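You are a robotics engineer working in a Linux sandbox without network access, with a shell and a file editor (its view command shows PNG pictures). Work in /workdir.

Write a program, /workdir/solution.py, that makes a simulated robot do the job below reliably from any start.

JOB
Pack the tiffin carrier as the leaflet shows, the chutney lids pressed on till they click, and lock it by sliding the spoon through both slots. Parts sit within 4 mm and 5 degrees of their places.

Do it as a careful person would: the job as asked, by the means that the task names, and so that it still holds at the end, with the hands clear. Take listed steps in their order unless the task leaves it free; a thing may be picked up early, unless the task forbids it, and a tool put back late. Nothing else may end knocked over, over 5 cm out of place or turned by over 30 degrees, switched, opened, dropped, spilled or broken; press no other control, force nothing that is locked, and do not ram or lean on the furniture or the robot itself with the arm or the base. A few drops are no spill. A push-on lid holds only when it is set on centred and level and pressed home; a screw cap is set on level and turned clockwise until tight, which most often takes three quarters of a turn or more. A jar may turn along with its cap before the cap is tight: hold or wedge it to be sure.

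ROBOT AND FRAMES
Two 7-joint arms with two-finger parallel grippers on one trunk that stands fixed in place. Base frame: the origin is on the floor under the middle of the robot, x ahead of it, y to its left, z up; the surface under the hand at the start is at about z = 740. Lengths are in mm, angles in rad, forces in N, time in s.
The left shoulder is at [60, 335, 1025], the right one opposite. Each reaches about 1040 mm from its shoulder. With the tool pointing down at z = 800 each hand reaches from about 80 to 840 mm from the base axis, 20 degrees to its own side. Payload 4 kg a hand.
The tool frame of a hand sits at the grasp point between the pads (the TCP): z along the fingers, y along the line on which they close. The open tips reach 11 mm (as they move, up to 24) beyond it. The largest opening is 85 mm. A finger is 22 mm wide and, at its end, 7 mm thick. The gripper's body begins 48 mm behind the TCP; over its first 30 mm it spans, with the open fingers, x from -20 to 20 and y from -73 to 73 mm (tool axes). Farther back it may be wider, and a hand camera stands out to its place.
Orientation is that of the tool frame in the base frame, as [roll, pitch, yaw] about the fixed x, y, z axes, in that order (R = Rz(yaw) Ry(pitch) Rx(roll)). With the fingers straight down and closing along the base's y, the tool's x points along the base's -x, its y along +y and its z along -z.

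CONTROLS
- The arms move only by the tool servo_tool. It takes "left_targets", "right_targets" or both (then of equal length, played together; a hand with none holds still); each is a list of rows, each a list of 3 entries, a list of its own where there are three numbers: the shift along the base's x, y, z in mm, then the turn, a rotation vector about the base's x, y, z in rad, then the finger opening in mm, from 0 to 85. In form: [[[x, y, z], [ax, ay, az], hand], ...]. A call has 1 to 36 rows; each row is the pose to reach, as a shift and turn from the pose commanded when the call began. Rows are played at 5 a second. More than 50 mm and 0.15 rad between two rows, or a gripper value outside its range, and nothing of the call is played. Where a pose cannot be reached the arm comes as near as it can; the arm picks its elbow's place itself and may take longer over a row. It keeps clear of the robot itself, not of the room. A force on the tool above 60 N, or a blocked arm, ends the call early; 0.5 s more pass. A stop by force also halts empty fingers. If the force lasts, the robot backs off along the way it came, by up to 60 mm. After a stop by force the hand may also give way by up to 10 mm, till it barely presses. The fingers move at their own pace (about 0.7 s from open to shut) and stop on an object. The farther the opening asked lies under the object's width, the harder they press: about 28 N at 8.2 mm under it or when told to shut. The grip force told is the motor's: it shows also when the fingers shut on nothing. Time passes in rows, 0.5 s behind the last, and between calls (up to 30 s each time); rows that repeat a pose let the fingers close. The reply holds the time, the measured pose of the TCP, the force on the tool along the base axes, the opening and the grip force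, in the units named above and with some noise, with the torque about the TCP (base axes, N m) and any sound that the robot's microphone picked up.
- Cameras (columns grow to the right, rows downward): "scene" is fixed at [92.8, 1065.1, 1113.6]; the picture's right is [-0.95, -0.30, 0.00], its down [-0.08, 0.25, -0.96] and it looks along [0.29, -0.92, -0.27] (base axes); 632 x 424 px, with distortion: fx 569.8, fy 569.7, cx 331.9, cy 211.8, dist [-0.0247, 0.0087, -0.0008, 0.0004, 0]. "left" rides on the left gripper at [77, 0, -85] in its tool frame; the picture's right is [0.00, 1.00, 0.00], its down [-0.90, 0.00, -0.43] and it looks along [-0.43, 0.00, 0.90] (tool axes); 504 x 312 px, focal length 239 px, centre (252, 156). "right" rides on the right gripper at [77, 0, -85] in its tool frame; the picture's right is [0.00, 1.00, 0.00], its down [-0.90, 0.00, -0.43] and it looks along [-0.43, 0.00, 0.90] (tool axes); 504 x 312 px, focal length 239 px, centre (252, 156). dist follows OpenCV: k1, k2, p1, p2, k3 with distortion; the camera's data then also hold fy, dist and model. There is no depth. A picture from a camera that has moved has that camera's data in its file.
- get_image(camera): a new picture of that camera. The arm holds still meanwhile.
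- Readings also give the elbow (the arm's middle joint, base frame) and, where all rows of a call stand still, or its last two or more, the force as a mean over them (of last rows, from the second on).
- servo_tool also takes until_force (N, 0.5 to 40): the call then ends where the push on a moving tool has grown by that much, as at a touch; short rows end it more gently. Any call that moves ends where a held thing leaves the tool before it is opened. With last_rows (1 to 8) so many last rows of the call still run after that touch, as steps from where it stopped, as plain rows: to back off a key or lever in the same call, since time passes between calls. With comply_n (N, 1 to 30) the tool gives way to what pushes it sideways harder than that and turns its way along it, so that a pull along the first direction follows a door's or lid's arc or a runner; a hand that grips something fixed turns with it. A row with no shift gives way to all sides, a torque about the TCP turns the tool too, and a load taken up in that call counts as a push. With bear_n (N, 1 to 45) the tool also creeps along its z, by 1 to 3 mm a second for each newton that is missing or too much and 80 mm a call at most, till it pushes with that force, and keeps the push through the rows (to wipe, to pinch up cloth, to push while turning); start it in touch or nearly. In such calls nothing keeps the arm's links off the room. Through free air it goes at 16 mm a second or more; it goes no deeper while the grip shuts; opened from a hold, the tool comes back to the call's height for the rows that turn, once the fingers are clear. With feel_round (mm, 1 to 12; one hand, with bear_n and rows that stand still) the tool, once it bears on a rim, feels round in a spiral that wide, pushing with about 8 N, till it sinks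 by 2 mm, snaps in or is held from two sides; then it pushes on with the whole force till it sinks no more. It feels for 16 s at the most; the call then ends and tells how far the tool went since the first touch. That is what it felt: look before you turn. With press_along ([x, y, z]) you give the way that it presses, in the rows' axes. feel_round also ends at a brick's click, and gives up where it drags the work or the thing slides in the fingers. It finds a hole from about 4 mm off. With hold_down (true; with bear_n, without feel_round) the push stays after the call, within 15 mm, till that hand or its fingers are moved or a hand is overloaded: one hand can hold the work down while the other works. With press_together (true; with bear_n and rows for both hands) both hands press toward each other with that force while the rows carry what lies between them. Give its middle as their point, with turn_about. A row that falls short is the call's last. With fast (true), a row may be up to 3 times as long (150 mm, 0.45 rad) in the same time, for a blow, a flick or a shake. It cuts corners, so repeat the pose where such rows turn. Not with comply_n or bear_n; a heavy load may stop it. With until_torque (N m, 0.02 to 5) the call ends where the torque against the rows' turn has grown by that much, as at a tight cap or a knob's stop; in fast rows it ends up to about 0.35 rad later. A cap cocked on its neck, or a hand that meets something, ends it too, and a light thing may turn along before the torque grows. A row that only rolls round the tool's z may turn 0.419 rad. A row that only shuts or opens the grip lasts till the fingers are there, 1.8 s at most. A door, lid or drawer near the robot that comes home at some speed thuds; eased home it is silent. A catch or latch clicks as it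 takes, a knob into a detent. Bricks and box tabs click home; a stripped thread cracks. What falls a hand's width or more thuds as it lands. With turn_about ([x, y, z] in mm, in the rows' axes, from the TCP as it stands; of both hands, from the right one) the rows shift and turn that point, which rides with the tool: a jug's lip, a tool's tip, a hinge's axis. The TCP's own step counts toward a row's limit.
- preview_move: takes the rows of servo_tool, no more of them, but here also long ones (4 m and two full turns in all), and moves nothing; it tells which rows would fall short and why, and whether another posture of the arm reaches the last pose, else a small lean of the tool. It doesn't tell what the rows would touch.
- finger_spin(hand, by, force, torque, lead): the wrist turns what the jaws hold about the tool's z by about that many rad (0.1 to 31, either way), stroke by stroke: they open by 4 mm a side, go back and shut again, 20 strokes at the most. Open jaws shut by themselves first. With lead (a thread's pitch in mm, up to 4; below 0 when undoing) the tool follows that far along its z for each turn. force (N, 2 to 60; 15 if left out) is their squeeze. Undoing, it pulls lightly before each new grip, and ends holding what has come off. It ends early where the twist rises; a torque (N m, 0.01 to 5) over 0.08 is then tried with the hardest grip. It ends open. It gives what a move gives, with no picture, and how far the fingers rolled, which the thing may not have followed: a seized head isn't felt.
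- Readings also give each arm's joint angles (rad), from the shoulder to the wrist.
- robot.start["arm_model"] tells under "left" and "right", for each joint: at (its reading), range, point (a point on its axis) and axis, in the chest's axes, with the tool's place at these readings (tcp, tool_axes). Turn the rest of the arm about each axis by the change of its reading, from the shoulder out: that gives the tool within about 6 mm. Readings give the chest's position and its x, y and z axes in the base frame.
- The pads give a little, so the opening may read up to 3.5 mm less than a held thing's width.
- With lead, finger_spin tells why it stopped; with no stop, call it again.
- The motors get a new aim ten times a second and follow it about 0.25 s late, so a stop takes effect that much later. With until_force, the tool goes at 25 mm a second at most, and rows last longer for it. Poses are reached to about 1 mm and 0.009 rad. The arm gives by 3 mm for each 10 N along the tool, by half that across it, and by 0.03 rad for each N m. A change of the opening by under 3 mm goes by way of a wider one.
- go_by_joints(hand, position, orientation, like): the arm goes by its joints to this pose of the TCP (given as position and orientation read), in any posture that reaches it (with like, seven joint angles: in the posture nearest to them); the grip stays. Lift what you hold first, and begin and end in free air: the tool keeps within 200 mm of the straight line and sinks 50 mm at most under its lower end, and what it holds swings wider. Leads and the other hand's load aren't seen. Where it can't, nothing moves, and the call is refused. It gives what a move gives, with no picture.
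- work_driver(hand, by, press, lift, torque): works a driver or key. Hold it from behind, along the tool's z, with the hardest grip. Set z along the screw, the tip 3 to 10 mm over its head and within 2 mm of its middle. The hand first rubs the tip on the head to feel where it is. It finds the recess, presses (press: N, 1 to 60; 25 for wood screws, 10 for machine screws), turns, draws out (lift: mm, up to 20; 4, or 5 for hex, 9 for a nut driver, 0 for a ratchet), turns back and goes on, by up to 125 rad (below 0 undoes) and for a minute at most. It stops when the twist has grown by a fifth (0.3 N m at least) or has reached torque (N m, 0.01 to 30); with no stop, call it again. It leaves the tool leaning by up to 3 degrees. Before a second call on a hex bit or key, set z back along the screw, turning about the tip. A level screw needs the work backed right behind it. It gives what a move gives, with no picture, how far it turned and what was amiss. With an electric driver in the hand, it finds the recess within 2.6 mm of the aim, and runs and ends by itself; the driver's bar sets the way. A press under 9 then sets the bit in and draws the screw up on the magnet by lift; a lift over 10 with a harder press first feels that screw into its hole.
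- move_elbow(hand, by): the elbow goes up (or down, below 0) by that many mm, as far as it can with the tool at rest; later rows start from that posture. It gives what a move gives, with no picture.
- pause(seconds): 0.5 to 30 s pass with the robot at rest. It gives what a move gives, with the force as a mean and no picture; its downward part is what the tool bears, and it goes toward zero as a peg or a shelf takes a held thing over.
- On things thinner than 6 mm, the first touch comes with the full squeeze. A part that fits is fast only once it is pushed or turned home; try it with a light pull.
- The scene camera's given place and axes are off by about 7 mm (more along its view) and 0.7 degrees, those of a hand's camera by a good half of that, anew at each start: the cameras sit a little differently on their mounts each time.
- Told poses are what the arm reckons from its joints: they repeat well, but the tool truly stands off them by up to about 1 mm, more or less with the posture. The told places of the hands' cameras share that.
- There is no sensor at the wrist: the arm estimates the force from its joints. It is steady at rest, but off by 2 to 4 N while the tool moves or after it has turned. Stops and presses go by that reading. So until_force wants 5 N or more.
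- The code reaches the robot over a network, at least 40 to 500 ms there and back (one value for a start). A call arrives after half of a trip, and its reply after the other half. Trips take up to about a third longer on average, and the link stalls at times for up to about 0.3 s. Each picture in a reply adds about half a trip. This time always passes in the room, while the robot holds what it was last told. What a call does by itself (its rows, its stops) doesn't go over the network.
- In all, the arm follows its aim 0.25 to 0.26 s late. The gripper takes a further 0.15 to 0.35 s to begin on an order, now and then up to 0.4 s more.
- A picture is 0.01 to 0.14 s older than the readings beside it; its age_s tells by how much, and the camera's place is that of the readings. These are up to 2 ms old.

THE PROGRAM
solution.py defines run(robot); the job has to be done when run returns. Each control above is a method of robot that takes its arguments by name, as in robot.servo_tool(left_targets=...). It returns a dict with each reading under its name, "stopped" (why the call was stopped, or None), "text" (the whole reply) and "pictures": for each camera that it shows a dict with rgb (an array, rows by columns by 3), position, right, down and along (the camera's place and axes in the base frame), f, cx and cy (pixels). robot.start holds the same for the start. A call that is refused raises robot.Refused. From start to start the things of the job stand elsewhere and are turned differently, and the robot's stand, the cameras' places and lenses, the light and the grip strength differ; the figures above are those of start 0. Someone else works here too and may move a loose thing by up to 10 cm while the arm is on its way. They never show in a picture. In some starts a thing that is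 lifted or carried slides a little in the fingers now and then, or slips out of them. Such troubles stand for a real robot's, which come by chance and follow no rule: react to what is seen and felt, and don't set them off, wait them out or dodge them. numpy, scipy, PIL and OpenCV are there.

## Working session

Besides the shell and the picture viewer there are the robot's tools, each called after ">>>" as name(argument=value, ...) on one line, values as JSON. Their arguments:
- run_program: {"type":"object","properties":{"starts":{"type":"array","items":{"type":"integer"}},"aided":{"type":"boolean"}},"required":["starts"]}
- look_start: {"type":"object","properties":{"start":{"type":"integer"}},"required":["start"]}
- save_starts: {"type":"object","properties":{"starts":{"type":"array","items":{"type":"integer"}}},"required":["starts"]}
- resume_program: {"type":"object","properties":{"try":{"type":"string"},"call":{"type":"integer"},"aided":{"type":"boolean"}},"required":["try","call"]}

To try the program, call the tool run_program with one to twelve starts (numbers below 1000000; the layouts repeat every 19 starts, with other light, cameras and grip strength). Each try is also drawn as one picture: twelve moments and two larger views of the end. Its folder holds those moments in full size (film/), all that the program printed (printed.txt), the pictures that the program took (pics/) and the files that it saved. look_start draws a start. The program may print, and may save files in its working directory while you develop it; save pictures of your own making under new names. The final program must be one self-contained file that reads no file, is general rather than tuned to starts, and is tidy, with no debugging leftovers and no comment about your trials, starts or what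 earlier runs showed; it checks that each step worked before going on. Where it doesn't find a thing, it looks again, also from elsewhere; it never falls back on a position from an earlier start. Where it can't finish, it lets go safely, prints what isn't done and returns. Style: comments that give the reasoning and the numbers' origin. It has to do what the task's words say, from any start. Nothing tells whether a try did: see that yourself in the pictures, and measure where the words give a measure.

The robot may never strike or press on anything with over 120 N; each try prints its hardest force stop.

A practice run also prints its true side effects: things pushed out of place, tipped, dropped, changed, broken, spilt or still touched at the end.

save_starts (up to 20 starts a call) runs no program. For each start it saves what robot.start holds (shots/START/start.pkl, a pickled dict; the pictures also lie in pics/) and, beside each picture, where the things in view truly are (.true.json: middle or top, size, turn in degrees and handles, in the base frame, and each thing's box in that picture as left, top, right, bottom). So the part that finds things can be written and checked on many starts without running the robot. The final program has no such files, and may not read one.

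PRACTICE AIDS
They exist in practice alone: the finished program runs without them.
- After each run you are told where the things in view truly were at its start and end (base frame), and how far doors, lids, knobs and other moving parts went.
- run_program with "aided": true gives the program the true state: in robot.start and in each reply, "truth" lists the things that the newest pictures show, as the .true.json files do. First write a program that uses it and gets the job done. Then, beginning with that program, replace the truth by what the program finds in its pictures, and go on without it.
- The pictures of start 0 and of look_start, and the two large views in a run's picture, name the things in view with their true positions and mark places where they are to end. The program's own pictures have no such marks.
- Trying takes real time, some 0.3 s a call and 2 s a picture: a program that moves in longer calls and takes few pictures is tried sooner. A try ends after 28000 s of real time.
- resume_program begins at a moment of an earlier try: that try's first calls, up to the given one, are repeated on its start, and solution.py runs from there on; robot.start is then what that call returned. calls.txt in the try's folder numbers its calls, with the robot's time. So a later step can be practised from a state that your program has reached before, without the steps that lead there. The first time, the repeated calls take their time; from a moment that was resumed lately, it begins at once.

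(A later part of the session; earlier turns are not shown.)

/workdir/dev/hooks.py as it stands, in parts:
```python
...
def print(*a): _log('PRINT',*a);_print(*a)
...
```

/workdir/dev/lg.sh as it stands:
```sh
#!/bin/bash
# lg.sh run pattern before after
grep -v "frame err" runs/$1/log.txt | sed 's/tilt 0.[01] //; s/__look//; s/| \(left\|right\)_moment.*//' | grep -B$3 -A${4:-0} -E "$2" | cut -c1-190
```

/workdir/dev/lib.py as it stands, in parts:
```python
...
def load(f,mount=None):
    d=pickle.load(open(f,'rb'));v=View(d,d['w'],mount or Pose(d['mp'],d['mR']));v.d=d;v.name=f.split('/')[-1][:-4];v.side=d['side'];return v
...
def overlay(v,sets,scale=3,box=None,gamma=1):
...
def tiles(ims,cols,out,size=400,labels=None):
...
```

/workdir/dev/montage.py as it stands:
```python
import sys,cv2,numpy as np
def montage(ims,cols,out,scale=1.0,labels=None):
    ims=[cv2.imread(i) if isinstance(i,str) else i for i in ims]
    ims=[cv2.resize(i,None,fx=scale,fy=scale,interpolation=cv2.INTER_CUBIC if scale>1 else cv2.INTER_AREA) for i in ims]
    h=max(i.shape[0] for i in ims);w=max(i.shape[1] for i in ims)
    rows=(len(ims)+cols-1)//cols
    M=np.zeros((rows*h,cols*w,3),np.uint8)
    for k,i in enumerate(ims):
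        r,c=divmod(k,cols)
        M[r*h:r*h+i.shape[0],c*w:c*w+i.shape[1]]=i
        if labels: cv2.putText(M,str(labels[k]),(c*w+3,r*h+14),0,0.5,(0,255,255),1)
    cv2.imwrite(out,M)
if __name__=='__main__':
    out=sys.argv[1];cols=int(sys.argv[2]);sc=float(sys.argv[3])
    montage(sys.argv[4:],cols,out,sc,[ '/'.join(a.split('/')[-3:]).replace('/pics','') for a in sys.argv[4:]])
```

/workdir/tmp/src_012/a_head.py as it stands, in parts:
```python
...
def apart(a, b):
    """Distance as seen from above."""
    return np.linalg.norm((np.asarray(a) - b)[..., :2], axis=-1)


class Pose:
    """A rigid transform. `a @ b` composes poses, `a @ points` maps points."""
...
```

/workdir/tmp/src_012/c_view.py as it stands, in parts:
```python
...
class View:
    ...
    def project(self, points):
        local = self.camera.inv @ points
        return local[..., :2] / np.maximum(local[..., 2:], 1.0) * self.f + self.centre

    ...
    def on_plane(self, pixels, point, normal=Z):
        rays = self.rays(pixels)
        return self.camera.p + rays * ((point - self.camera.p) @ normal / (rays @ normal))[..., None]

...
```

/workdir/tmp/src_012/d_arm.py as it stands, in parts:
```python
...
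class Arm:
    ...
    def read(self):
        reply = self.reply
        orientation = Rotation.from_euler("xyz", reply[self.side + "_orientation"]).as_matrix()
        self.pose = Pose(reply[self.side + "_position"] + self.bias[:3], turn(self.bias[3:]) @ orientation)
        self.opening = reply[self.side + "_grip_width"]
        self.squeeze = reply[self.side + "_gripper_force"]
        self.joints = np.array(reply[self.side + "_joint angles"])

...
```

```bash
cd /workdir && cat > dev/t28.py <<'EOF'
exec(open('/workdir/dev/lib.py').read())
ims=[];L=[]
for s in (39,42,45,43,40,44):
    log=open(f'runs/012_start{s}/log.txt').read().split('\n')
    i=[k for k,l in enumerate(log) if 'not in its place' in l or 'frame is not' in l or 'no pakoda' in l][0]
    j=max(k for k in range(i) if ' look v' in log[k]);v=load(f'runs/012_start{s}/'+log[j].split()[3]+'.pkl')
    print(s,*[l[:170] for l in log[j:i+1]],sep='\n')
    c=v.project(Pose(*v.d['state']['poses'][v.d['state']['top']]).p+30*Z)
    ims.append(overlay(v,[],box=[max(0,c[0]-80),max(0,c[1]-80),c[0]+80,c[1]+80] if s not in(43,40) else None));L.append(f'{s} {v.name}')
tiles(ims,3,'tmp/a.png',400,L)
EOF
python dev/t28.py
```

```text
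39
283s c130 look v026_l_look_at__look [482.6 176.1 996.9] [106  -6   5] w 85.2 q3 -0.2
283s c130   sight red tin 0.50 [483.6 159.5 744. ] yaw -96.9 tilt 0.0 moved [-0.1 -0.1 -2. ] [ 0.  -0.  -0.1] err [-2.4  1.5 -2. ] yaw 0.1 ttilt 0 dip -0.0
283s c130   frame err [-2.5  0.9 -0. ] yaw -0.5 ttilt 0 dip 0.0
283s c130   sight pakoda 0.51 [498.3 121.7 752. ] yaw 114.6 tilt 0.0 moved [-2.2  1.8 -0. ] [ 0.  -0.   1.5] err [-2.7  1.7 -0. ] yaw 2.6 ttilt 0 dip -0.0
283s c130   colouring pakoda 0.38
283s c130 PRINT a pakoda is not in its place
42
966s c438 look v068_l_look_at__look [429.  130.9 997.6] [60 -6  0] w 85.3 q3 -0.2
966s c438   sight red tin 0.56 [421.4 115.8 743.3] yaw -91.3 tilt 0.0 moved [ 0.7 -0.1 -2.7] [-0.  -0.  -0.2] err [-0.6 -1.2 -2.7] yaw -0.3 ttilt 0 dip -0.0
966s c438   frame err [ 0.5 -2.5 -0. ] yaw 0.5 ttilt 0 dip 0.0
966s c438   sight pakoda 0.48 [439.5  77.8 752. ] yaw 121.9 tilt 0.0 moved [-2.6 -0.3 -0. ] [ 0.   0.  -1.6] err [-0.5 -2.2 -0. ] yaw -1.1 ttilt 0 dip 0.0
966s c438   colouring pakoda 0.41
966s c438   sight pakoda 0.68 [441.4 149.3 752. ] yaw -120.5 tilt 0.0 moved [-2.4 -3.2  0. ] [ 0.  -0.   1.1] err [-1.6 -2.7  0. ] yaw -0.5 ttilt 0 dip -0.0
966s c438   colouring pakoda 0.6
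966s c438   sight pakoda 0.74 [399.5 151.9 752. ] yaw 116.9 tilt 0.0 moved [-1.3 -1.6  0. ] [-0.   0.   7.3] err [-1.5 -3.1  0. ] yaw 4.9 ttilt 0 dip 0.0
966s c438   colouring pakoda 0.62
966s c438   sight pakoda 0.46 [402.2  77.  752. ] yaw -122.5 tilt 0.0 moved [ 3.1 -2.  -0. ] [ 0.  -0.  -0.9] err [ 0.2 -2.  -0. ] yaw -1.5 ttilt 0 dip -0.0
966s c438   colouring pakoda 0.36
966s c438 PRINT a pakoda is not in its place
45
438s c223 look v041_l_look_at__look [443.8 228.  997.9] [180  -6   0] w 84.7 q3 0.3
438s c223   sight red tin 0.50 [460.5 226.9 745. ] yaw -89.3 tilt 0.0 moved [-1.4 -1.3 -1. ] [ 0.  -0.  -0.1] err [-3.5 -0.1 -1. ] yaw -0.3 ttilt 0 dip -0.0
438s c223   frame err [-2.8 -0.9  0. ] yaw 0.1 ttilt 0 dip 0.0
438s c223   sight pakoda 0.49 [483.4 190.9 752. ] yaw -44.3 tilt 0.0 moved [ 0.9  0.9 -0. ] [ 0.  -0.   2.3] err [-3.7  0.9 -0. ] yaw 0.7 ttilt 0 dip -0.0
438s c223   colouring pakoda 0.39
438s c223 PRINT a pakoda is not in its place
43
1183s c657 look v102_l_look_at__look [563.8 264.3 979.6] [105 -26   0] w 85.2 q3 -0.5
1183s c657   sight yellow tin 0.11 [573.2 227.9 797. ] yaw -94.3 tilt 0.2 moved [ 0.1 -4.6 -1. ] [-0.  -0.  -2.4] err [ 0.2 10.9 -1. ] yaw 0.7 ttilt 0 dip -0.0
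1183s c657 PRINT the frame is not where it was
40
1392s c675 look v108_l_check_load__look [ 528.7  254.2 1164.3] [-90   0   0] w 3.9 q3 -0.1
1392s c675   held green tin 0.27 moved [ 0.  -0.3 -0.2] err [ 1.  -1.6 -2.3] yaw -0.2 ttilt 10 dip 9.8
1392s c675   sight yellow tin 0.08 [457.3 268.7 798.2] yaw -89.5 tilt 0.0 moved [-2.6  0.9  0.2] [-0.  -0.   0.2] err [-1.7  0.7 15.8] yaw 0.5 ttilt 0 dip -0.0
1392s c675 PRINT the frame is not where it was
44
849s c405 look v069_l_look_at__look [550.2 192.9 997.6] [120  -6   0] w 85.2 q3 -0.5
849s c405   sight red tin 0.60 [559.4 178.  745. ] yaw -95.2 tilt 0.0 moved [ 0.6  0.1 -1. ] [-0.  0. -0.] err [ 1.4  1.  -1. ] yaw -0.2 ttilt 0 dip 0.0
849s c405   frame err [ 1.3  0.6 -0. ] yaw -0.4 ttilt 0 dip 0.0
849s c405   sight pakoda 0.75 [576.3 140.  752. ] yaw 120.2 tilt 0.0 moved [-1.1  1.  -0. ] [ 0.  -0.   1.1] err [ 1.3  2.  -0. ] yaw 2.2 ttilt 0 dip -0.0
849s c405   colouring pakoda 0.59
849s c405   sight pakoda 0.74 [585.3 211.6 752. ] yaw -126.5 tilt 0.0 moved [ 1.1 -1.6 -0. ] [ 0.  -0.   0.2] err [ 2.3  1.6 -0. ] yaw 0.5 ttilt 0 dip -0.0
849s c405   colouring pakoda 0.58
849s c405   sight pakoda 0.72 [540.7 217.2 752. ] yaw 114.6 tilt 0.0 moved [-0.7  0.1 -0. ] [0. 0. 3.] err [ 1.7  1.2 -0. ] yaw 6.6 ttilt 0 dip 0.0
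849s c405   colouring pakoda 0.55
849s c405   sight pakoda 0.49 [525.9 133.6 752. ] yaw -153.0 tilt 0.0 moved [-8.6 -9.3  0. ] [ -0.   -0.  -20.4] err [ -5.1  -1.4 -23. ] yaw 43.0 ttilt 80 dip -0.0
849s c405   sight pakoda 0.06 [596.1 161.5 752. ] yaw 111.5 tilt 0.0 moved [ -6.2 -12.6   0. ] [ -0.   -0.  116.8] err [21.1 23.5  0. ] yaw -6.5 ttilt 0 dip -0.0
849s c405   sight pakoda 0.12 [513.1 166.  752. ] yaw -80.9 tilt 0.0 moved [ -3.5 -16.    0. ] [ -0.    0.  104.3] err [-16.9  22.    0. ] yaw 37.1 ttilt 0 dip 0.0
849s c405 REL red tin [558.0, 177.0, 774.0] -95.0 0 (0.5,1.1 3d t0|1.3,0.6 5) (1.6,1.6 -2d t0|0.7,1.8 -1) (0.4,0.7 -7d t0|0.4,0.6 -0) (6.9,2.0 -71d t80|12.6,-1.7 -28)
849s c405 PRINT no pakoda is to be seen
```

View /workdir/tmp/a.png

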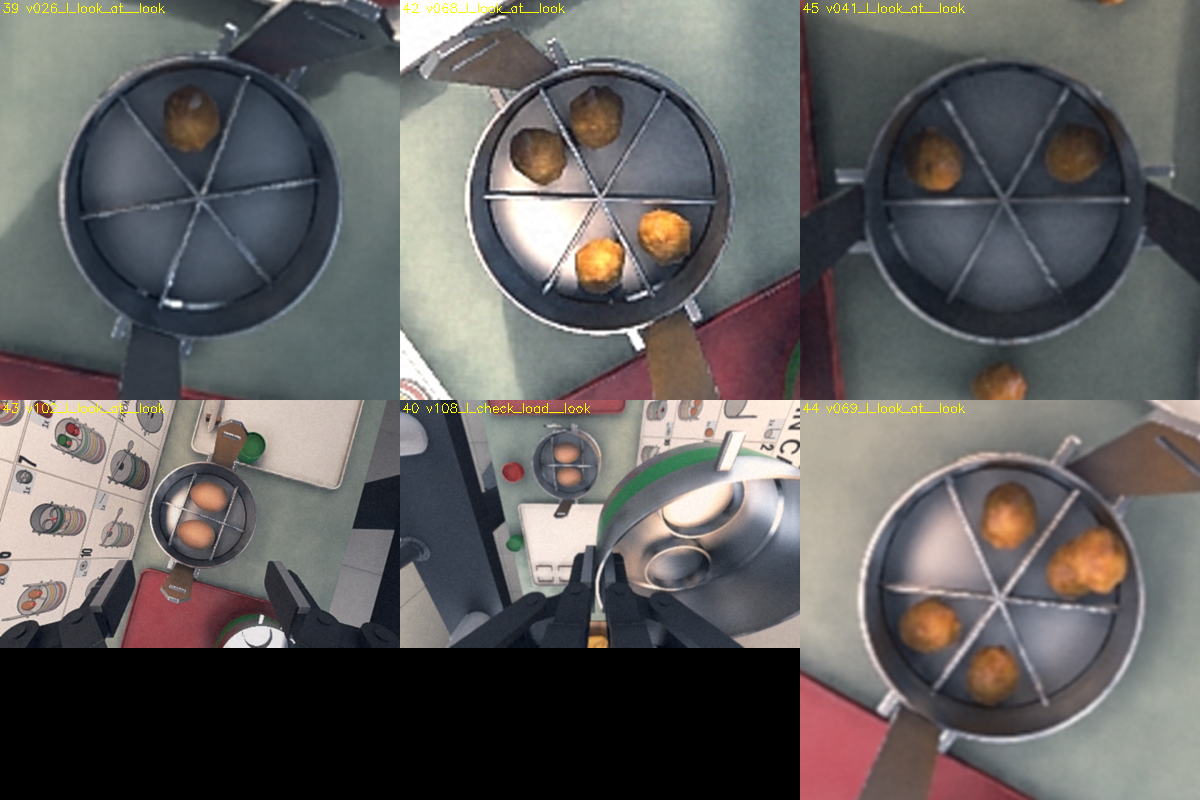

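```bash
cd /workdir && for s in 38 42 44; do echo == $s; grep -v -E "frame err|colouring|sight red tin|overview" runs/012_start$s/log.txt | sed 's/tilt 0.[01] //; s/__look//; s/moved \[[^]]*\] \[[^]]*\]//' | grep -B6 -A1 -E "slipped|did not close" | cut -c1-165; done; grep -h SOUND runs/012_start*/log.txt | cut -c1-150 | head -20
```

```text
== 38
402s c186   grip 39.6 -> 39.2 0.1 F [-1.8, 0.0, 0.3]
407s c189 look v035_r_hover [257.3  79.5 823.9] [-93 -23   0] w 39.2 q3 -0.4
407s c189   sight pakoda 0.77 [256.8  85.4 740. ] yaw 91.9  err [-0.2 -0.6  0. ] yaw 0.9 ttilt 0 dip 0.0
410s c190   feel_to left 1.0 [-0.7  0.  -0.7] z 772.4 F [-0.3, 1.2, -0.7]
412s c191   grip 23.9 -> 25.6 9.1 F [0.3, 2.0, -0.3]
414s c192 STOP stopped in row 7 (right hand): the held thing left the tool; the commanded pose is now the measured one
414s c192 PRINT the pakoda slipped out of the fingers
480s c224 look v042_l_look_at [367.1 121.  998.4] [-180   -6    0] w 85.2 q3 -0.2
--
584s c270   grip 45.0 -> 45.2 0.0 F [0.3, -0.3, -2.1]
589s c273 look v049_l_hover [255.   77.4 821.3] [76 22  0] w 45.2 q3 -0.3
589s c273   sight pakoda 0.71 [256.5  84.5 740. ] yaw 87.9  err [-0.5 -1.5 -0. ] yaw 3.9 ttilt 0 dip 0.0
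592s c274   feel_to left 0.8 [-0.5 -0.5  0.4] z 771.9 F [-0.7, -0.7, 1.1]
594s c275   grip 24.4 -> 24.4 0.0 F [-1.0, -0.9, 1.5]
595s c276   grip 21.3 -> 22.8 13.0 F [-0.8, -1.2, 1.7]
595s c276 PRINT the fingers did not close on the pakoda
597s c278   grip 32.2 -> 32.4 0.1 F [-1.1, -1.6, 1.3]
--
884s c410 look v069_l_hover [ 218.2 -118.4  825.1] [43  0  0] w 42.4 q3 -0.4
884s c410   sight pakoda 0.49 [ 218.1 -120.8  740. ] yaw 50.5  err [-1.9 -0.8 -0. ] yaw -30.5 ttilt 0 dip 0.0
887s c411   feel_to left 0.8 [ 0.7 -0.3 -0.4] z 773.9 F [2.7, 1.9, -1.1]
890s c412 STOP stopped in row 1 (left hand): the held thing left the tool; the commanded pose is now the measured one
890s c412   grip 23.4 -> 26.0 7.0 F [2.4, 1.3, 3.9]
891s c413 STOP stopped in row 4 (left hand): the held thing left the tool; the commanded pose is now the measured one
891s c413 PRINT the pakoda slipped out of the fingers
917s c429 ELBOW [ 0.2  0.2  0.9  1.5 -0.1  1.6  0.2]
== 42
598s c268   grip 44.7 -> 45.4 0.1 F [-2.4, -1.0, 0.7]
603s c271 look v045_r_hover [278.8  82.7 823.6] [-94 -22   0] w 45.4 q3 -0.3
603s c271   sight pakoda 0.79 [279.9  90.4 740. ] yaw -90.6  err [-0.1  0.4  0. ] yaw 0.4 ttilt 0 dip -0.0
607s c272   feel_to left 0.5 [-0.  -0.5 -0.2] z 772.9 F [0.1, 2.1, 1.3]
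609s c273   grip 20.9 -> 27.4 12.8 F [0.6, 1.9, 1.9]
610s c274 STOP stopped in row 4 (right hand): the held thing left the tool; the commanded pose is now the measured one
610s c274 PRINT the pakoda slipped out of the fingers
638s c290 ELBOW [-0.1  0.1  0.5  1.5 -0.1  1.6  0.1]
== 44
731s c349 look v060_l_hover [419.2  -4.7 828. ] [-108    0    0] w 32.7 q3 0.5
731s c349   sight pakoda 0.78 [420.3  -4.8 744.1] yaw 72.9  err [1.3 1.2 0.1] yaw 1.9 ttilt 0 dip 0.0
734s c350   feel_to left 0.6 [ 0.5  0.3 -0.1] z 778.3 F [0.9, 0.3, -1.0]
736s c351   grip 22.8 -> 26.1 11.8 F [0.1, 0.9, -0.1]
743s c354 STOP stopped in row 14 (left hand): the held thing left the tool; the commanded pose is now the measured one
743s c354 SOUND heard thud
743s c354 PRINT the pakoda slipped out of the fingers
765s c369 ELBOW [ 0.3  0.2  1.   1.5 -0.2  1.6  0.2]
--
941s c444   grip 44.0 -> 44.1 0.0 F [-1.0, 0.7, 0.5]
943s c447 look v078_r_hover [ 725.4 -138.5  824.4] [-103    0    0] w 44.1 q3 -0.4
943s c447   sight pakoda 0.80 [ 725.  -138.7  740. ] yaw 78.4  err [-1.  -0.7 -0. ] yaw 0.4 ttilt 0 dip 0.0
947s c448   feel_to left 0.8 [-0.1  0.2 -0.7] z 773.5 F [-1.3, -0.7, -0.1]
949s c449   grip 22.7 -> 26.4 14.9 F [-0.6, -0.1, 0.1]
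953s c451 STOP stopped in row 4 (right hand): the held thing left the tool; the commanded pose is now the measured one
953s c451 PRINT the pakoda slipped out of the fingers
1024s c483 look v085_l_look_at [540.3 176.  998.1] [180  -6   0] w 85.2 q3 0.1
--
1083s c507   grip 44.0 -> 44.4 0.0 F [-0.9, -1.7, -1.0]
1086s c510 look v089_r_hover [ 750.7 -173.7  824.4] [-155    0    0] w 44.4 q3 0.0
1086s c510   sight pakoda 0.79 [ 748.2 -174.5  740. ] yaw 19.3  err [-0.8 -0.5 -0. ] yaw -0.7 ttilt 0 dip -0.0
1089s c511   feel_to left 0.8 [-0.8 -0.2  0. ] z 774.3 F [-0.1, 0.7, 1.0]
1091s c512   grip 22.7 -> 26.4 12.5 F [0.0, 0.8, 1.0]
1097s c515 STOP stopped in row 8 (right hand): the held thing left the tool; the commanded pose is now the measured one
1097s c515 PRINT the pakoda slipped out of the fingers
1120s c531 ELBOW [ 0.1  0.2  0.8  1.5 -0.1  1.6  0.2]
743s c354 SOUND heard thud
```

```bash
cd /workdir && grep -E "REL red|NUDGED pak|PLAN pak|STOP|  grip .* [1-9][0-9]*\.[0-9] F|feel_to left ([2-9]|[1-9][0-9])" runs/012_start38/log.txt | sed -E 's/REL red tin \[[^]]*\] [-0-9.]* 0/REL/; s/ t0//g; s/goal.*//; s/\|[^)]*//g; s/STOP stopped in row [0-9]* \([a-z ]*\)/STOP/' | cut -d' ' -f1,3- | cut -c1-130 | awk '$1+0<1230'; grep -E "DROP|NUDGE" runs/011_start3/log.txt | cut -d' ' -f3- | cut -c1-110 | head -32
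```

```text
4s   grip 0.0 -> 0.0 32.5 F [0.6, -0.6, 0.2]
10s   grip 0.0 -> 0.0 29.3 F [1.0, -1.1, 0.0]
158s   grip -3.6 -> 4.0 36.7 F [0.0, 0.5, -0.5]
190s STOP: the force on the tool changed by as much as was asked; the commanded pose now lies on the row's line, as far along as t
190s   feel_to left 3.3 [-0.5  0.4  3.2] z 797.6 F [-0.2, 0.0, -3.7]
202s REL
214s PLAN pakoda left direct 28.9 [15 22  0] 
229s   grip 24.4 -> 26.4 6.4 F [0.2, 3.0, 3.9]
231s   grip 21.3 -> 24.8 16.5 F [1.0, 3.4, 3.9]
263s REL (2.8,3.3 14d)
276s   grip 0.0 -> 0.0 30.6 F [-0.9, 0.6, 0.8]
286s   grip 0.0 -> 0.0 30.4 F [0.5, 0.5, 0.0]
288s NUDGED pakoda [-5.5  3.5  0. ] -0.1 [-92   0   8] 39.9
297s REL (3.7,1.2 13d)
316s PLAN pakoda right direct 18.1 [-175  -22    0] 
338s   grip 23.9 -> 26.0 9.6 F [-1.2, -2.1, -0.1]
372s REL (4.5,0.6 14d) (-0.6,0.5 4d)
393s PLAN pakoda right direct 19.9 [175 -22   0] 
412s   grip 23.9 -> 25.6 9.1 F [0.3, 2.0, -0.3]
414s STOP: the held thing left the tool; the commanded pose is now the measured one
480s REL (4.5,0.6 14d) (-0.6,0.5 4d)
492s PLAN pakoda right direct 24.2 [180 -22   0] 
513s   grip 23.8 -> 26.0 7.5 F [-0.4, 0.0, 0.8]
543s REL (4.5,0.6 14d) (-0.6,0.5 4d) (-0.5,0.9 -0d)
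556s PLAN pakoda left direct 25.9 [-15  22   0] 
595s   grip 21.3 -> 22.8 13.0 F [-0.8, -1.2, 1.7]
673s REL (4.5,0.6 14d) (-0.6,0.5 4d) (-0.5,0.9 -0d)
687s PLAN pakoda right direct 19.3 [180 -22   0] 
708s   grip 20.7 -> 22.8 8.7 F [-0.3, 0.9, 0.6]
743s REL (4.5,0.6 14d) (-0.6,0.5 4d) (-0.5,0.9 -0d) (1.3,1.2 0d)
771s NUDGED pakoda [2.5 6.5 0. ] 0.3 [164 -23   0] 7.1
780s REL (3.9,-0.2 13d) (-1.0,1.5 4d) (0.2,1.6 -0d) (1.6,0.3 -1d)
806s NUDGED pakoda [3.6 6.4 0. ] 0.3 [169 -22   0] 5.8
815s REL (3.9,-0.2 13d) (-1.0,1.5 4d) (0.2,1.6 -0d) (1.6,0.3 -1d)
841s NUDGED pakoda [2.9 6.9 0. ] 0.3 [166 -23   0] 5.8
849s REL (4.5,1.4 14d) (-0.6,1.3 4d) (-0.5,1.6 -0d) (1.6,1.0 0d)
864s PLAN pakoda left direct 10.2 [0 0 0] 
890s STOP: the held thing left the tool; the commanded pose is now the measured one
890s   grip 23.4 -> 26.0 7.0 F [2.4, 1.3, 3.9]
891s STOP: the held thing left the tool; the commanded pose is now the measured one
964s REL (4.5,1.4 14d) (-0.6,1.3 4d) (-0.5,1.6 -0d) (1.6,1.0 0d)
981s PLAN pakoda left direct 11.1 [180   0   0] 
1005s   grip 23.4 -> 26.4 15.5 F [-0.8, 0.6, 0.0]
1035s REL (4.5,1.4 14d) (-0.6,1.3 4d) (-0.5,1.6 -0d) (1.6,1.0 0d) (-0.4,0.8 -2d)
1049s PLAN pakoda left direct 14.0 [0 0 0] 
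1068s   grip 23.4 -> 26.0 12.0 F [3.5, -0.6, 1.4]
1099s REL (4.5,1.4 14d) (-0.6,1.3 4d) (-0.5,1.6 -0d) (1.6,1.0 0d) (-0.4,0.8 -2d) (2.4,-0.7 2d)
1114s   grip 0.0 -> 0.0 32.2 F [-0.1, -1.0, -0.6]
1124s   grip 0.0 -> 0.0 32.2 F [1.3, 0.0, -0.3]
1126s NUDGED pakoda [-3.3  5.9  0. ] 0.6 [17  8  0] 3.8
1135s REL (4.5,1.4 14d) (-0.6,1.3 4d) (-0.5,1.6 -0d) (1.6,1.0 0d) (-0.4,0.8 -2d) (0.3,-1.3 2d)
1154s   grip -3.6 -> 4.0 36.6 F [0.9, 0.6, 1.3]
1181s STOP: the force on the tool changed by as much as was asked; the commanded pose now lies on the row's line, as far along as 
1181s   feel_to left 4.5 [0.1 0.3 4.5] z 850.1 F [-0.9, -0.9, -2.7]
DROP 7 0 w 28.7 25.7 25.7 21.6 held (0.0,0.0,-1.0 0d) 2 land (2.9,3.1,1.0 -2d) 1
NUDGE 0 10 9.0 3.9 want (0.1,3.6,0.0 4d) got (-0.1,2.0,0.0 3d)
DROP 10 0 w 27.4 23.0 23.0 17.8 held (0.0,0.0,-1.0 6d) 2 land (0.0,0.0,1.0 1d) 1
NUDGE 0 10 8.6 4.0 want (-1.5,-0.6,0.0 -9d) got (0.3,3.0,0.0 9d)
DROP 12 0 w 26.2 22.2 22.2 22.2 held (-0.7,1.2,0.0 5d) 1 land (0.0,0.0,0.0 0d) 1
NUDGE 0 10 8.6 5.2 want (-0.7,0.4,0.0 -3d) got (0.0,0.0,0.0 6d)
DROP 14 0 the fingers did not close on the pakoda
DROP 6 21 w 28.4 24.2 24.2 19.9 held (0.0,0.0,0.0 1d) 0 land (0.5,0.8,0.0 2d) 1
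DROP 8.5 21 the pakoda is not where it was
DROP 11 21 w 25.6 21.8 21.8 22.1 held (0.2,-1.4,0.0 -0d) 1 land (-0.2,1.4,0.0 -1d) 1
DROP 6 -21 w 28.4 24.2 24.2 15.9 held (0.6,0.8,-1.0 3d) 13 land (0.8,4.4,1.0 -0d) 1
DROP 8.5 -21 w 27.2 24.6 24.6 22.2 held (-0.6,-0.8,0.5 -2d) 1 land (1.7,2.5,-0.5 2d) 1
NUDGE -21 10 9.4 3.5 want (0.3,-1.4,0.0 -9d) got (0.2,3.6,0.0 5d)
DROP 11 -21 the pakoda slipped out of the fingers
DROP 7 0 w 28.7 25.0 25.0 17.7 held (-1.4,0.2,1.0 5d) 4 land (3.4,2.1,-1.0 -4d) 1
NUDGE 0 6 13.7 2.9 want (-1.6,-0.4,0.0 -4d) got (0.5,2.8,0.0 7d)
DROP 10 0 the pakoda slipped out of the fingers
DROP 12 0 w 26.2 22.2 22.2 19.7 held (1.8,0.8,0.0 4d) 4 land (0.0,0.0,0.0 3d) 1
NUDGE 0 6 11.3 2.8 want (-2.4,-1.9,0.0 -8d) got (-0.3,1.0,0.0 8d)
DROP 14 0 the fingers did not close on the pakoda
DROP 7 0 w 28.7 25.0 25.0 16.1 held (0.0,-1.0,-1.0 1d) 3 land (2.0,2.0,1.0 -4d) 1
NUDGE 0 10 9.4 4.6 want (0.1,3.6,0.0 4d) got (1.9,2.1,0.0 9d)
DROP 10 0 w 27.4 23.0 23.0 20.5 held (0.0,0.0,-1.0 4d) 2 land (0.0,0.0,1.0 1d) 1
DROP 10 0 the right hand did not get there: it fell short
DROP 12 0 w 26.2 22.2 22.2 19.8 held (0.0,0.0,0.0 4d) 1 land (0.0,0.0,0.0 -0d) 1
NUDGE 0 10 9.0 2.8 want (-0.7,0.4,0.0 -3d) got (-0.0,3.6,0.0 10d)
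DROP 14 0 w 24.6 21.1 21.1 22.9 held (0.0,0.0,0.0 2d) 2 land (0.7,0.7,0.0 1d) 1
DROP 6 21 w 28.4 24.6 24.6 18.9 held (0.7,-0.7,0.0 -0d) 1 land (2.2,3.5,0.0 6d) 1
DROP 8.5 21 w 27.2 23.0 23.0 18.5 held (0.0,0.0,0.5 1d) 0 land (0.2,1.4,-0.5 1d) 1
NUDGE 21 10 9.0 3.0 want (0.3,-1.4,0.0 -9d) got (2.0,-1.0,0.0 5d)
DROP 11 21 w 25.6 21.4 21.4 21.9 held (-0.3,-1.4,0.0 -0d) 1 land (0.3,1.4,0.0 1d) 1
DROP 6 -21 w 28.4 24.6 24.6 18.0 held (-0.9,-0.5,-1.0 2d) 6 land (3.5,4.1,1.0 -3d) 1
```

```bash
cd /workdir && for s in 6 9; do grep -E "DROP" runs/011_start$s/log.txt | cut -d' ' -f3- | cut -c1-100 | head -20; done; cat > dev/t29.py <<'EOF'
exec(open('/workdir/dev/lib.py').read())
for run,pat in (('012_start38','v0[3-5]*hover*'),('011_start3','v01[4-9]*')):
  for f in sorted(glob.glob(f'runs/{run}/{pat}.pkl')):
    d=pickle.load(open(f,'rb'));print(f[-22:],[(t['centre'],t['size'],t['tilt'],{k:v for k,v in t.items() if k not in('centre','size','tilt','yaw','name','box')}) for t in d['truth'] if 'pak' in t['name'] and (apart(np.array(t['centre']),[257,85])<15 or run[2]=='1' and t['size']!=[34,30,24])][:2])
EOF
python dev/t29.py
```

```text
DROP 7 0 w 28.7 27.7 27.7 20.4 held (-0.1,1.0,1.0 0d) 0 land (2.7,3.3,-1.0 -3d) 0
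DROP 7 0 the right hand did not get there: it fell short
DROP 10 0 w 27.4 26.4 26.4 21.5 held (0.0,0.0,0.0 1d) 0 land (3.0,-0.1,0.0 -0d) 0
DROP 10 0 the right hand did not get there: it fell short
DROP 12 0 the pakoda is not where it was
DROP 14 0 the pakoda slipped out of the fingers
DROP 6 21 w 28.4 26.7 26.7 14.3 held (-0.1,-1.0,0.0 2d) 6 land (0.7,5.0,0.0 -0d) 0
DROP 8.5 21 w 27.2 26.7 26.4 20.1 held (-1.1,-0.9,0.5 1d) 1 land (0.5,3.0,-0.5 0d) 0
DROP 11 21 the pakoda slipped out of the fingers
DROP 6 -21 w 28.4 26.4 26.4 13.7 held (0.0,0.0,0.0 -1d) 0 land (1.7,1.4,0.0 0d) 0
DROP 8.5 -21 w 27.2 25.1 25.1 15.8 held (-0.4,-0.9,0.5 -1d) 1 land (1.3,0.5,-0.5 -0d) 0
DROP 11 -21 w 25.6 23.8 23.8 16.7 held (0.9,-0.5,0.0 -0d) 1 land (-1.3,1.8,0.0 1d) 0
DROP 7 0 w 28.7 26.7 26.7 16.2 held (0.4,-1.4,1.0 3d) 4 land (1.6,2.5,-1.0 -4d) 0
DROP 10 0 w 27.4 26.4 26.4 20.8 held (0.0,0.0,0.0 1d) 0 land (0.8,-0.5,0.0 -0d) 0
DROP 12 0 w 26.2 24.4 24.4 16.6 held (0.8,-0.6,-1.0 4d) 0 land (0.2,-1.4,1.0 1d) 0
DROP 14 0 the pakoda slipped out of the fingers
DROP 6 21 w 28.4 26.7 26.7 13.5 held (-0.9,-0.5,0.0 1d) 7 land (1.6,5.4,0.0 -0d) 0
DROP 8.5 21 w 27.2 26.7 26.7 20.2 held (-0.9,-0.5,0.5 -0d) 1 land (0.8,2.7,-0.5 -0d) 0
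DROP 11 21 the pakoda slipped out of the fingers
DROP 6 -21 w 28.4 26.4 26.4 16.2 held (0.0,0.0,0.0 -1d) 2 land (2.0,0.4,0.0 -0d) 0
DROP 7 0 the fingers did not close on the pakoda
DROP 10 0 the left hand did not get there: it fell shortTraceback (most recent call last):
  File "/workdir/dev/t29.py", line 4, in <module>
    d=pickle.load(open(f,'rb'));print(f[-22:],[(t['centre'],t['size'],t['tilt'],{k:v for k,v in t.items() if k not in('centre','size','tilt','yaw','name','box')}) for t in d['truth'] if 'pak' in t['name'] and (apart(np.array(t['centre']),[257,85])<15 or run[2]=='1' and t['size']!=[34,30,24])][:2])
                                                                                                                                                                                                                  ~~~~~^^^^^^^^^^^^^^^^^^^^^^^^^^^^^^^^
  File "/workdir/src/a_head.py", line 62, in apart
    return np.linalg.norm((np.asarray(a) - b)[..., :2], axis=-1)
                           ~~~~~~~~~~~~~~^~~
ValueError: operands could not be broadcast together with shapes (3,) (2,) 
```

```bash
cd /workdir && cat > dev/t29.py <<'EOF'
exec(open('/workdir/dev/lib.py').read())
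ims=[];L=[]
for run,pat in (('012_start38','v0[3-5][5-9]*hover*'),('011_start3','v01[4-9]*')):
  for f in sorted(glob.glob(f'runs/{run}/{pat}.pkl')):
    v=load(f);d=v.d;c=v.on_plane(v.centre,752*Z) if run[2]=='1' else np.array([257,85,0])
    T=[t for t in d['truth'] if 'pak' in t['name']]
    t=min(T,key=lambda t:apart(c,t['centre']))
    if run[2]=='2' and apart(c,t['centre'])>15: continue
    print(f[-22:],t['centre'],t['size'],t['tilt'],t['yaw'],{k:v for k,v in t.items() if k not in('centre','size','tilt','yaw','name','box')})
    u=v.project(np.array(t['centre']));ims.append(overlay(v,[],box=[max(0,u[0]-40),max(0,u[1]-40),u[0]+40,u[1]+40]));L.append(f[5:25])
tiles(ims,5,'tmp/a.png',220,L)
EOF
python dev/t29.py
```

```text
v035_r_hover__look.pkl [257.0, 86.0, 752.0] [34.0, 30.0, 24.0] 0 91.0 {'foot_top_z': [740.0, 764.0]}
v049_l_hover__look.pkl [257.0, 86.0, 752.0] [34.0, 30.0, 24.0] 0 84.0 {'foot_top_z': [740.0, 764.0]}
v058_r_hover__look.pkl [258.0, 90.0, 752.0] [34.0, 30.0, 24.0] 0 72.0 {'foot_top_z': [740.0, 764.0]}
14_l_look_at__look.pkl [453.0, 7.0, 756.0] [34.0, 30.0, 24.0] 0 178.0 {'foot_top_z': [744.0, 768.0]}
/v015_l_take__look.pkl [453.0, 7.0, 756.0] [34.0, 30.0, 24.0] 0 178.0 {'foot_top_z': [744.0, 768.0]}
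016_l__drops__look.pkl [453.0, 7.0, 766.0] [34.0, 30.0, 24.0] 2 178.0 {'foot_top_z': [754.0, 779.0]}
017_l__drops__look.pkl [450.0, 4.0, 756.0] [34.0, 30.0, 24.0] 1 176.0 {'foot_top_z': [744.0, 768.0]}
018_l__drops__look.pkl [450.0, 2.0, 756.0] [34.0, 30.0, 24.0] 1 179.0 {'foot_top_z': [744.0, 768.0]}
/v019_l_take__look.pkl [450.0, 2.0, 756.0] [34.0, 30.0, 24.0] 1 179.0 {'foot_top_z': [744.0, 768.0]}
```

View /workdir/tmp/a.png

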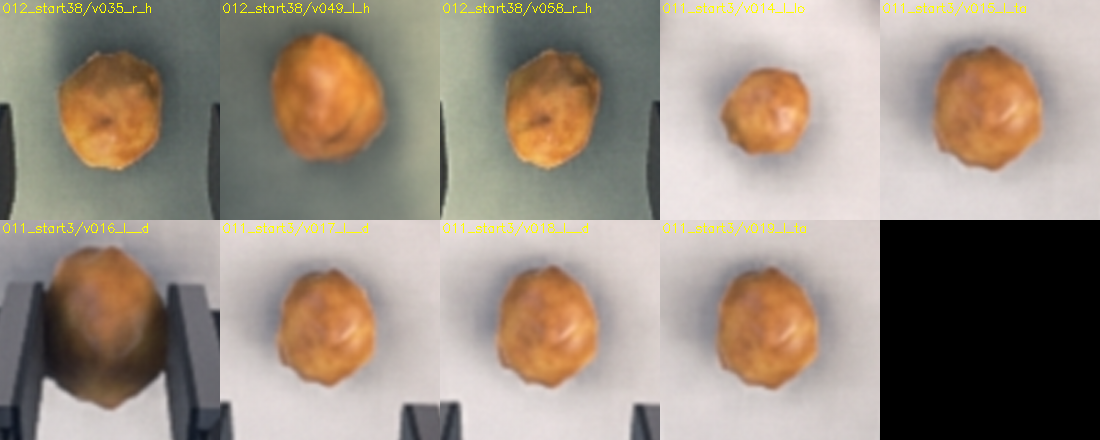

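```bash
cd /workdir && sed -n '684,692p' runs/012_start38/calls.txt | cut -c1-300; grep -E "PLAN green tin" runs/012_start{38,40}/log.txt | cut -c1-140; dev/lg.sh 012_start40 "PRINT the left hand did" 7 0 | head -12; dev/lg.sh 012_start41 "PLAN green pot" 0 22 | grep -v "  grip"; dev/lg.sh 012_start43 "1183s c657 look" 12 0
```

```text
684 1399.4 s get_image
685 1402.3 s servo_tool
686 1403.5 s pause
687 1404.5 s servo_tool
688 1405.7 s pause
689 1406.7 s servo_tool
690 1407.8 s pause
691 1408.9 s servo_tool
692 1410.0 s pause
runs/012_start38/log.txt:1385s c674 PLAN green tin right direct 0.4 [0 0 0] goal [383.5 122.2 849.5] 0.0s real 2023
runs/012_start38/log.txt:1492s c730 PLAN green tin right direct 0.4 [0 0 0] goal [384.3 122.1 849. ] 0.0s real 2140
runs/012_start38/log.txt:1611s c787 PLAN green tin right direct 0.4 [0 0 0] goal [384.1 122.1 848. ] 0.0s real 2293
runs/012_start40/log.txt:1361s c660 PLAN green tin left direct 2.1 [ 0 10  0] goal [459.9 267.8 879.1] 0.0s real 2016
1493s c719 look v115_r_overview [ 416.7  -64.8 1070.1] [-180  -26    0] w 85.2 q3 -0.1
1497s c722 look v116_r_overview [ 417.5 -345.3 1069.4] [180 -25   0] w 85.2 q3 0.5
1500s c725 look v117_r_overview [ 372.6 -194.9 1095.4] [180   0   0] w 85.2 q3 0.3
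1505s c727 ELBOW [ 0.1  0.2  0.9  1.5 -0.1  1.6  0.2]
1519s c735 look v118_l_overview [ 416.7  104.3 1070.6] [180 -25   0] w 84.9 q3 -0.3
1524s c738 look v119_l_overview [ 417.1  415.4 1069.6] [-180  -26    0] w 84.9 q3 0.4
1527s c741 look v120_l_overview [ 373.3  255.3 1095.2] [180   0   0] w 84.9 q3 0.1
1548s c744 PRINT the left hand did not get there: it fell short
1558s c749 PRINT the left hand did not get there: it fell short
1569s c754 PRINT the left hand did not get there: it fell short
1579s c759 PRINT the left hand did not get there: it fell short
1231s c613 PLAN green pot left direct 0.5 [75  0  0] goal [518.8 255.7 854.7] 0.1s real 1901
1241s c616 ELBOW [ 0.   0.2 -0.5  1.9  0.1  1.1  1.2]
1246s c620 look v101_l_hover [367.5 165.3 826.9] [75  0  0] w 62.4 q3 -0.4
1246s c620   sight green pot 0.80 [367.4 163.6 740. ] yaw -0.0 moved [-0.2 -2.  -0. ] [ 0. -0.  0.] err [-0.6 -3.4  0. ] yaw -0.0 ttilt 0 dip -0.0
1250s c621   feel_to left 1.0 [-0.5  0.5 -0.7] z 776.2 F [-0.4, 0.0, -0.4]
1260s c627 look v102_l_check_load [ 520.3  261.9 1006.1] [ 84 -13  24] w 45.2 q3 -0.4
1260s c627   held green pot 0.54 moved [ 0.   0.4 -0.1] err [-0.3 -3.6 -0.1] yaw 0.0 ttilt 27 dip 26.2
1260s c627   sight green tin 0.23 [517.6 226.8 846.2] yaw -103.4 tilt 15.9 moved [ 5.   5.2 -2.8] [ 0.  -0.  -3.1] err [ 2.6  0.8 -4.9] yaw -3.4 ttilt 0 dip -0.0
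1266s c631 look v103_l_check_load [529.2 268.5 935.7] [ 81 -11  29] w 45.2 q3 -0.4
1266s c631   held green pot 0.49 moved [-0.1 -0.  -0.2] err [-0.5 -3.1 -0.2] yaw -0.2 ttilt 31 dip 30.9
1266s c631   sight green tin 0.15 [521.8 224.7 847.7] yaw -106.2 tilt 22.4 moved [ 4.2 -2.1 -1.2] [ 0.   0.  -1.7] err [ 7.8 -2.3 -4.4] yaw -6.2 ttilt 0 dip 0.0
1271s c633 STOP stopped in row 8 (left hand): the force on the tool changed by as much as was asked; the commanded pose now lies on the row's line, as far along as the tool got
1272s c634 STOP stopped in row 4 (left hand): the force on the tool changed by as much as was asked; the commanded pose now lies on the row's line, as far along as the tool got
1272s c634   feel_to left 23.3 [-2.2 -1.9 23.1] z 906.3 F [-2.3, -3.0, 4.2]
1275s c637 look v104_l_check_load [536.3 272.2 909. ] [71  1 14] w 45.2 q3 -0.4
1275s c637   held green pot 0.38 moved [-0.   0.  -0.1] err [-0.3 -2.7 -0.2] yaw -0.1 ttilt 15 dip 13.4
1280s c640 PRINT the left hand did not get there: it fell short
1286s c644 PRINT the left hand did not get there: it fell short
1291s c648 PRINT the left hand did not get there: it fell short
1296s c652 PRINT the left hand did not get there: it fell short
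1307s c657   feel_to left 1.1 [-1.  -0.4  0.1] z 777.0 F [-0.6, 0.3, 2.1]
1157s c642 look v100_l_look_at [554.4 190.5 980.3] [-120  -26    0] w 85.2 q3 0.4
1157s c642   sight yellow tin 0.32 [572.4 228.  797. ] yaw -93.7 moved [ 0.2  8.3 -0.9] [0.  0.  0.1] err [-0.6 11.  -1. ] yaw 1.3 ttilt 0 dip 0.0
1157s c642   sight egg 0.78 [575.3 245.7 825. ] yaw -0.7 moved [  1.8 -15.5  -0. ] [0. 0. 5.] err [-0.7  0.7  1. ] yaw 2.3 ttilt 2 dip 0.0
1157s c642   sight egg 0.75 [571.5 189.1 825. ] yaw -4.5 moved [ 0.3 -5.7 -0. ] [-0.  -0.   6.4] err [-0.5  1.1  1. ] yaw -2.5 ttilt 2 dip -0.0
1157s c642 REL yellow tin [573.0, 217.0, 826.0] -95.0 0 (0.5,3.2 2d t2|3.4,-20.5 2) (1.5,-4.0 3d t2|0.9,-7.5 -3)
1166s c645   grip 60.7 -> 61.2 0.0 F [-1.6, -0.3, -0.1]
1170s c648 look v101_l_hover [574.6 246.2 893.8] [79  0  0] w 61.2 q3 -0.4
1170s c648   sight yellow tin 0.19 [573.1 232.5 797.5] yaw -94.5 moved [ 0.7  4.6 -0.5] [ 0.  -0.  -2.5] err [ 0.1 15.5 -0.5] yaw 0.5 ttilt 0 dip -0.0
1172s c649 STOP stopped in row 10 (left hand): the force on the tool changed by as much as was asked; the commanded pose now lies on the row's line, as far along as the tool got
1174s c650 STOP stopped in row 3 (left hand): the force on the tool changed by as much as was asked; the commanded pose now lies on the row's line, as far along as the tool got
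1174s c650   feel_to left 23.4 [-0.4 -4.  23.1] z 866.5 F [0.5, 0.4, 2.0]
1176s c651 NUDGED egg [-2.4  5.1  0. ] -3.2 [80  0  0] 0.8
1183s c657 look v102_l_look_at [563.8 264.3 979.6] [105 -26   0] w 85.2 q3 -0.5
```

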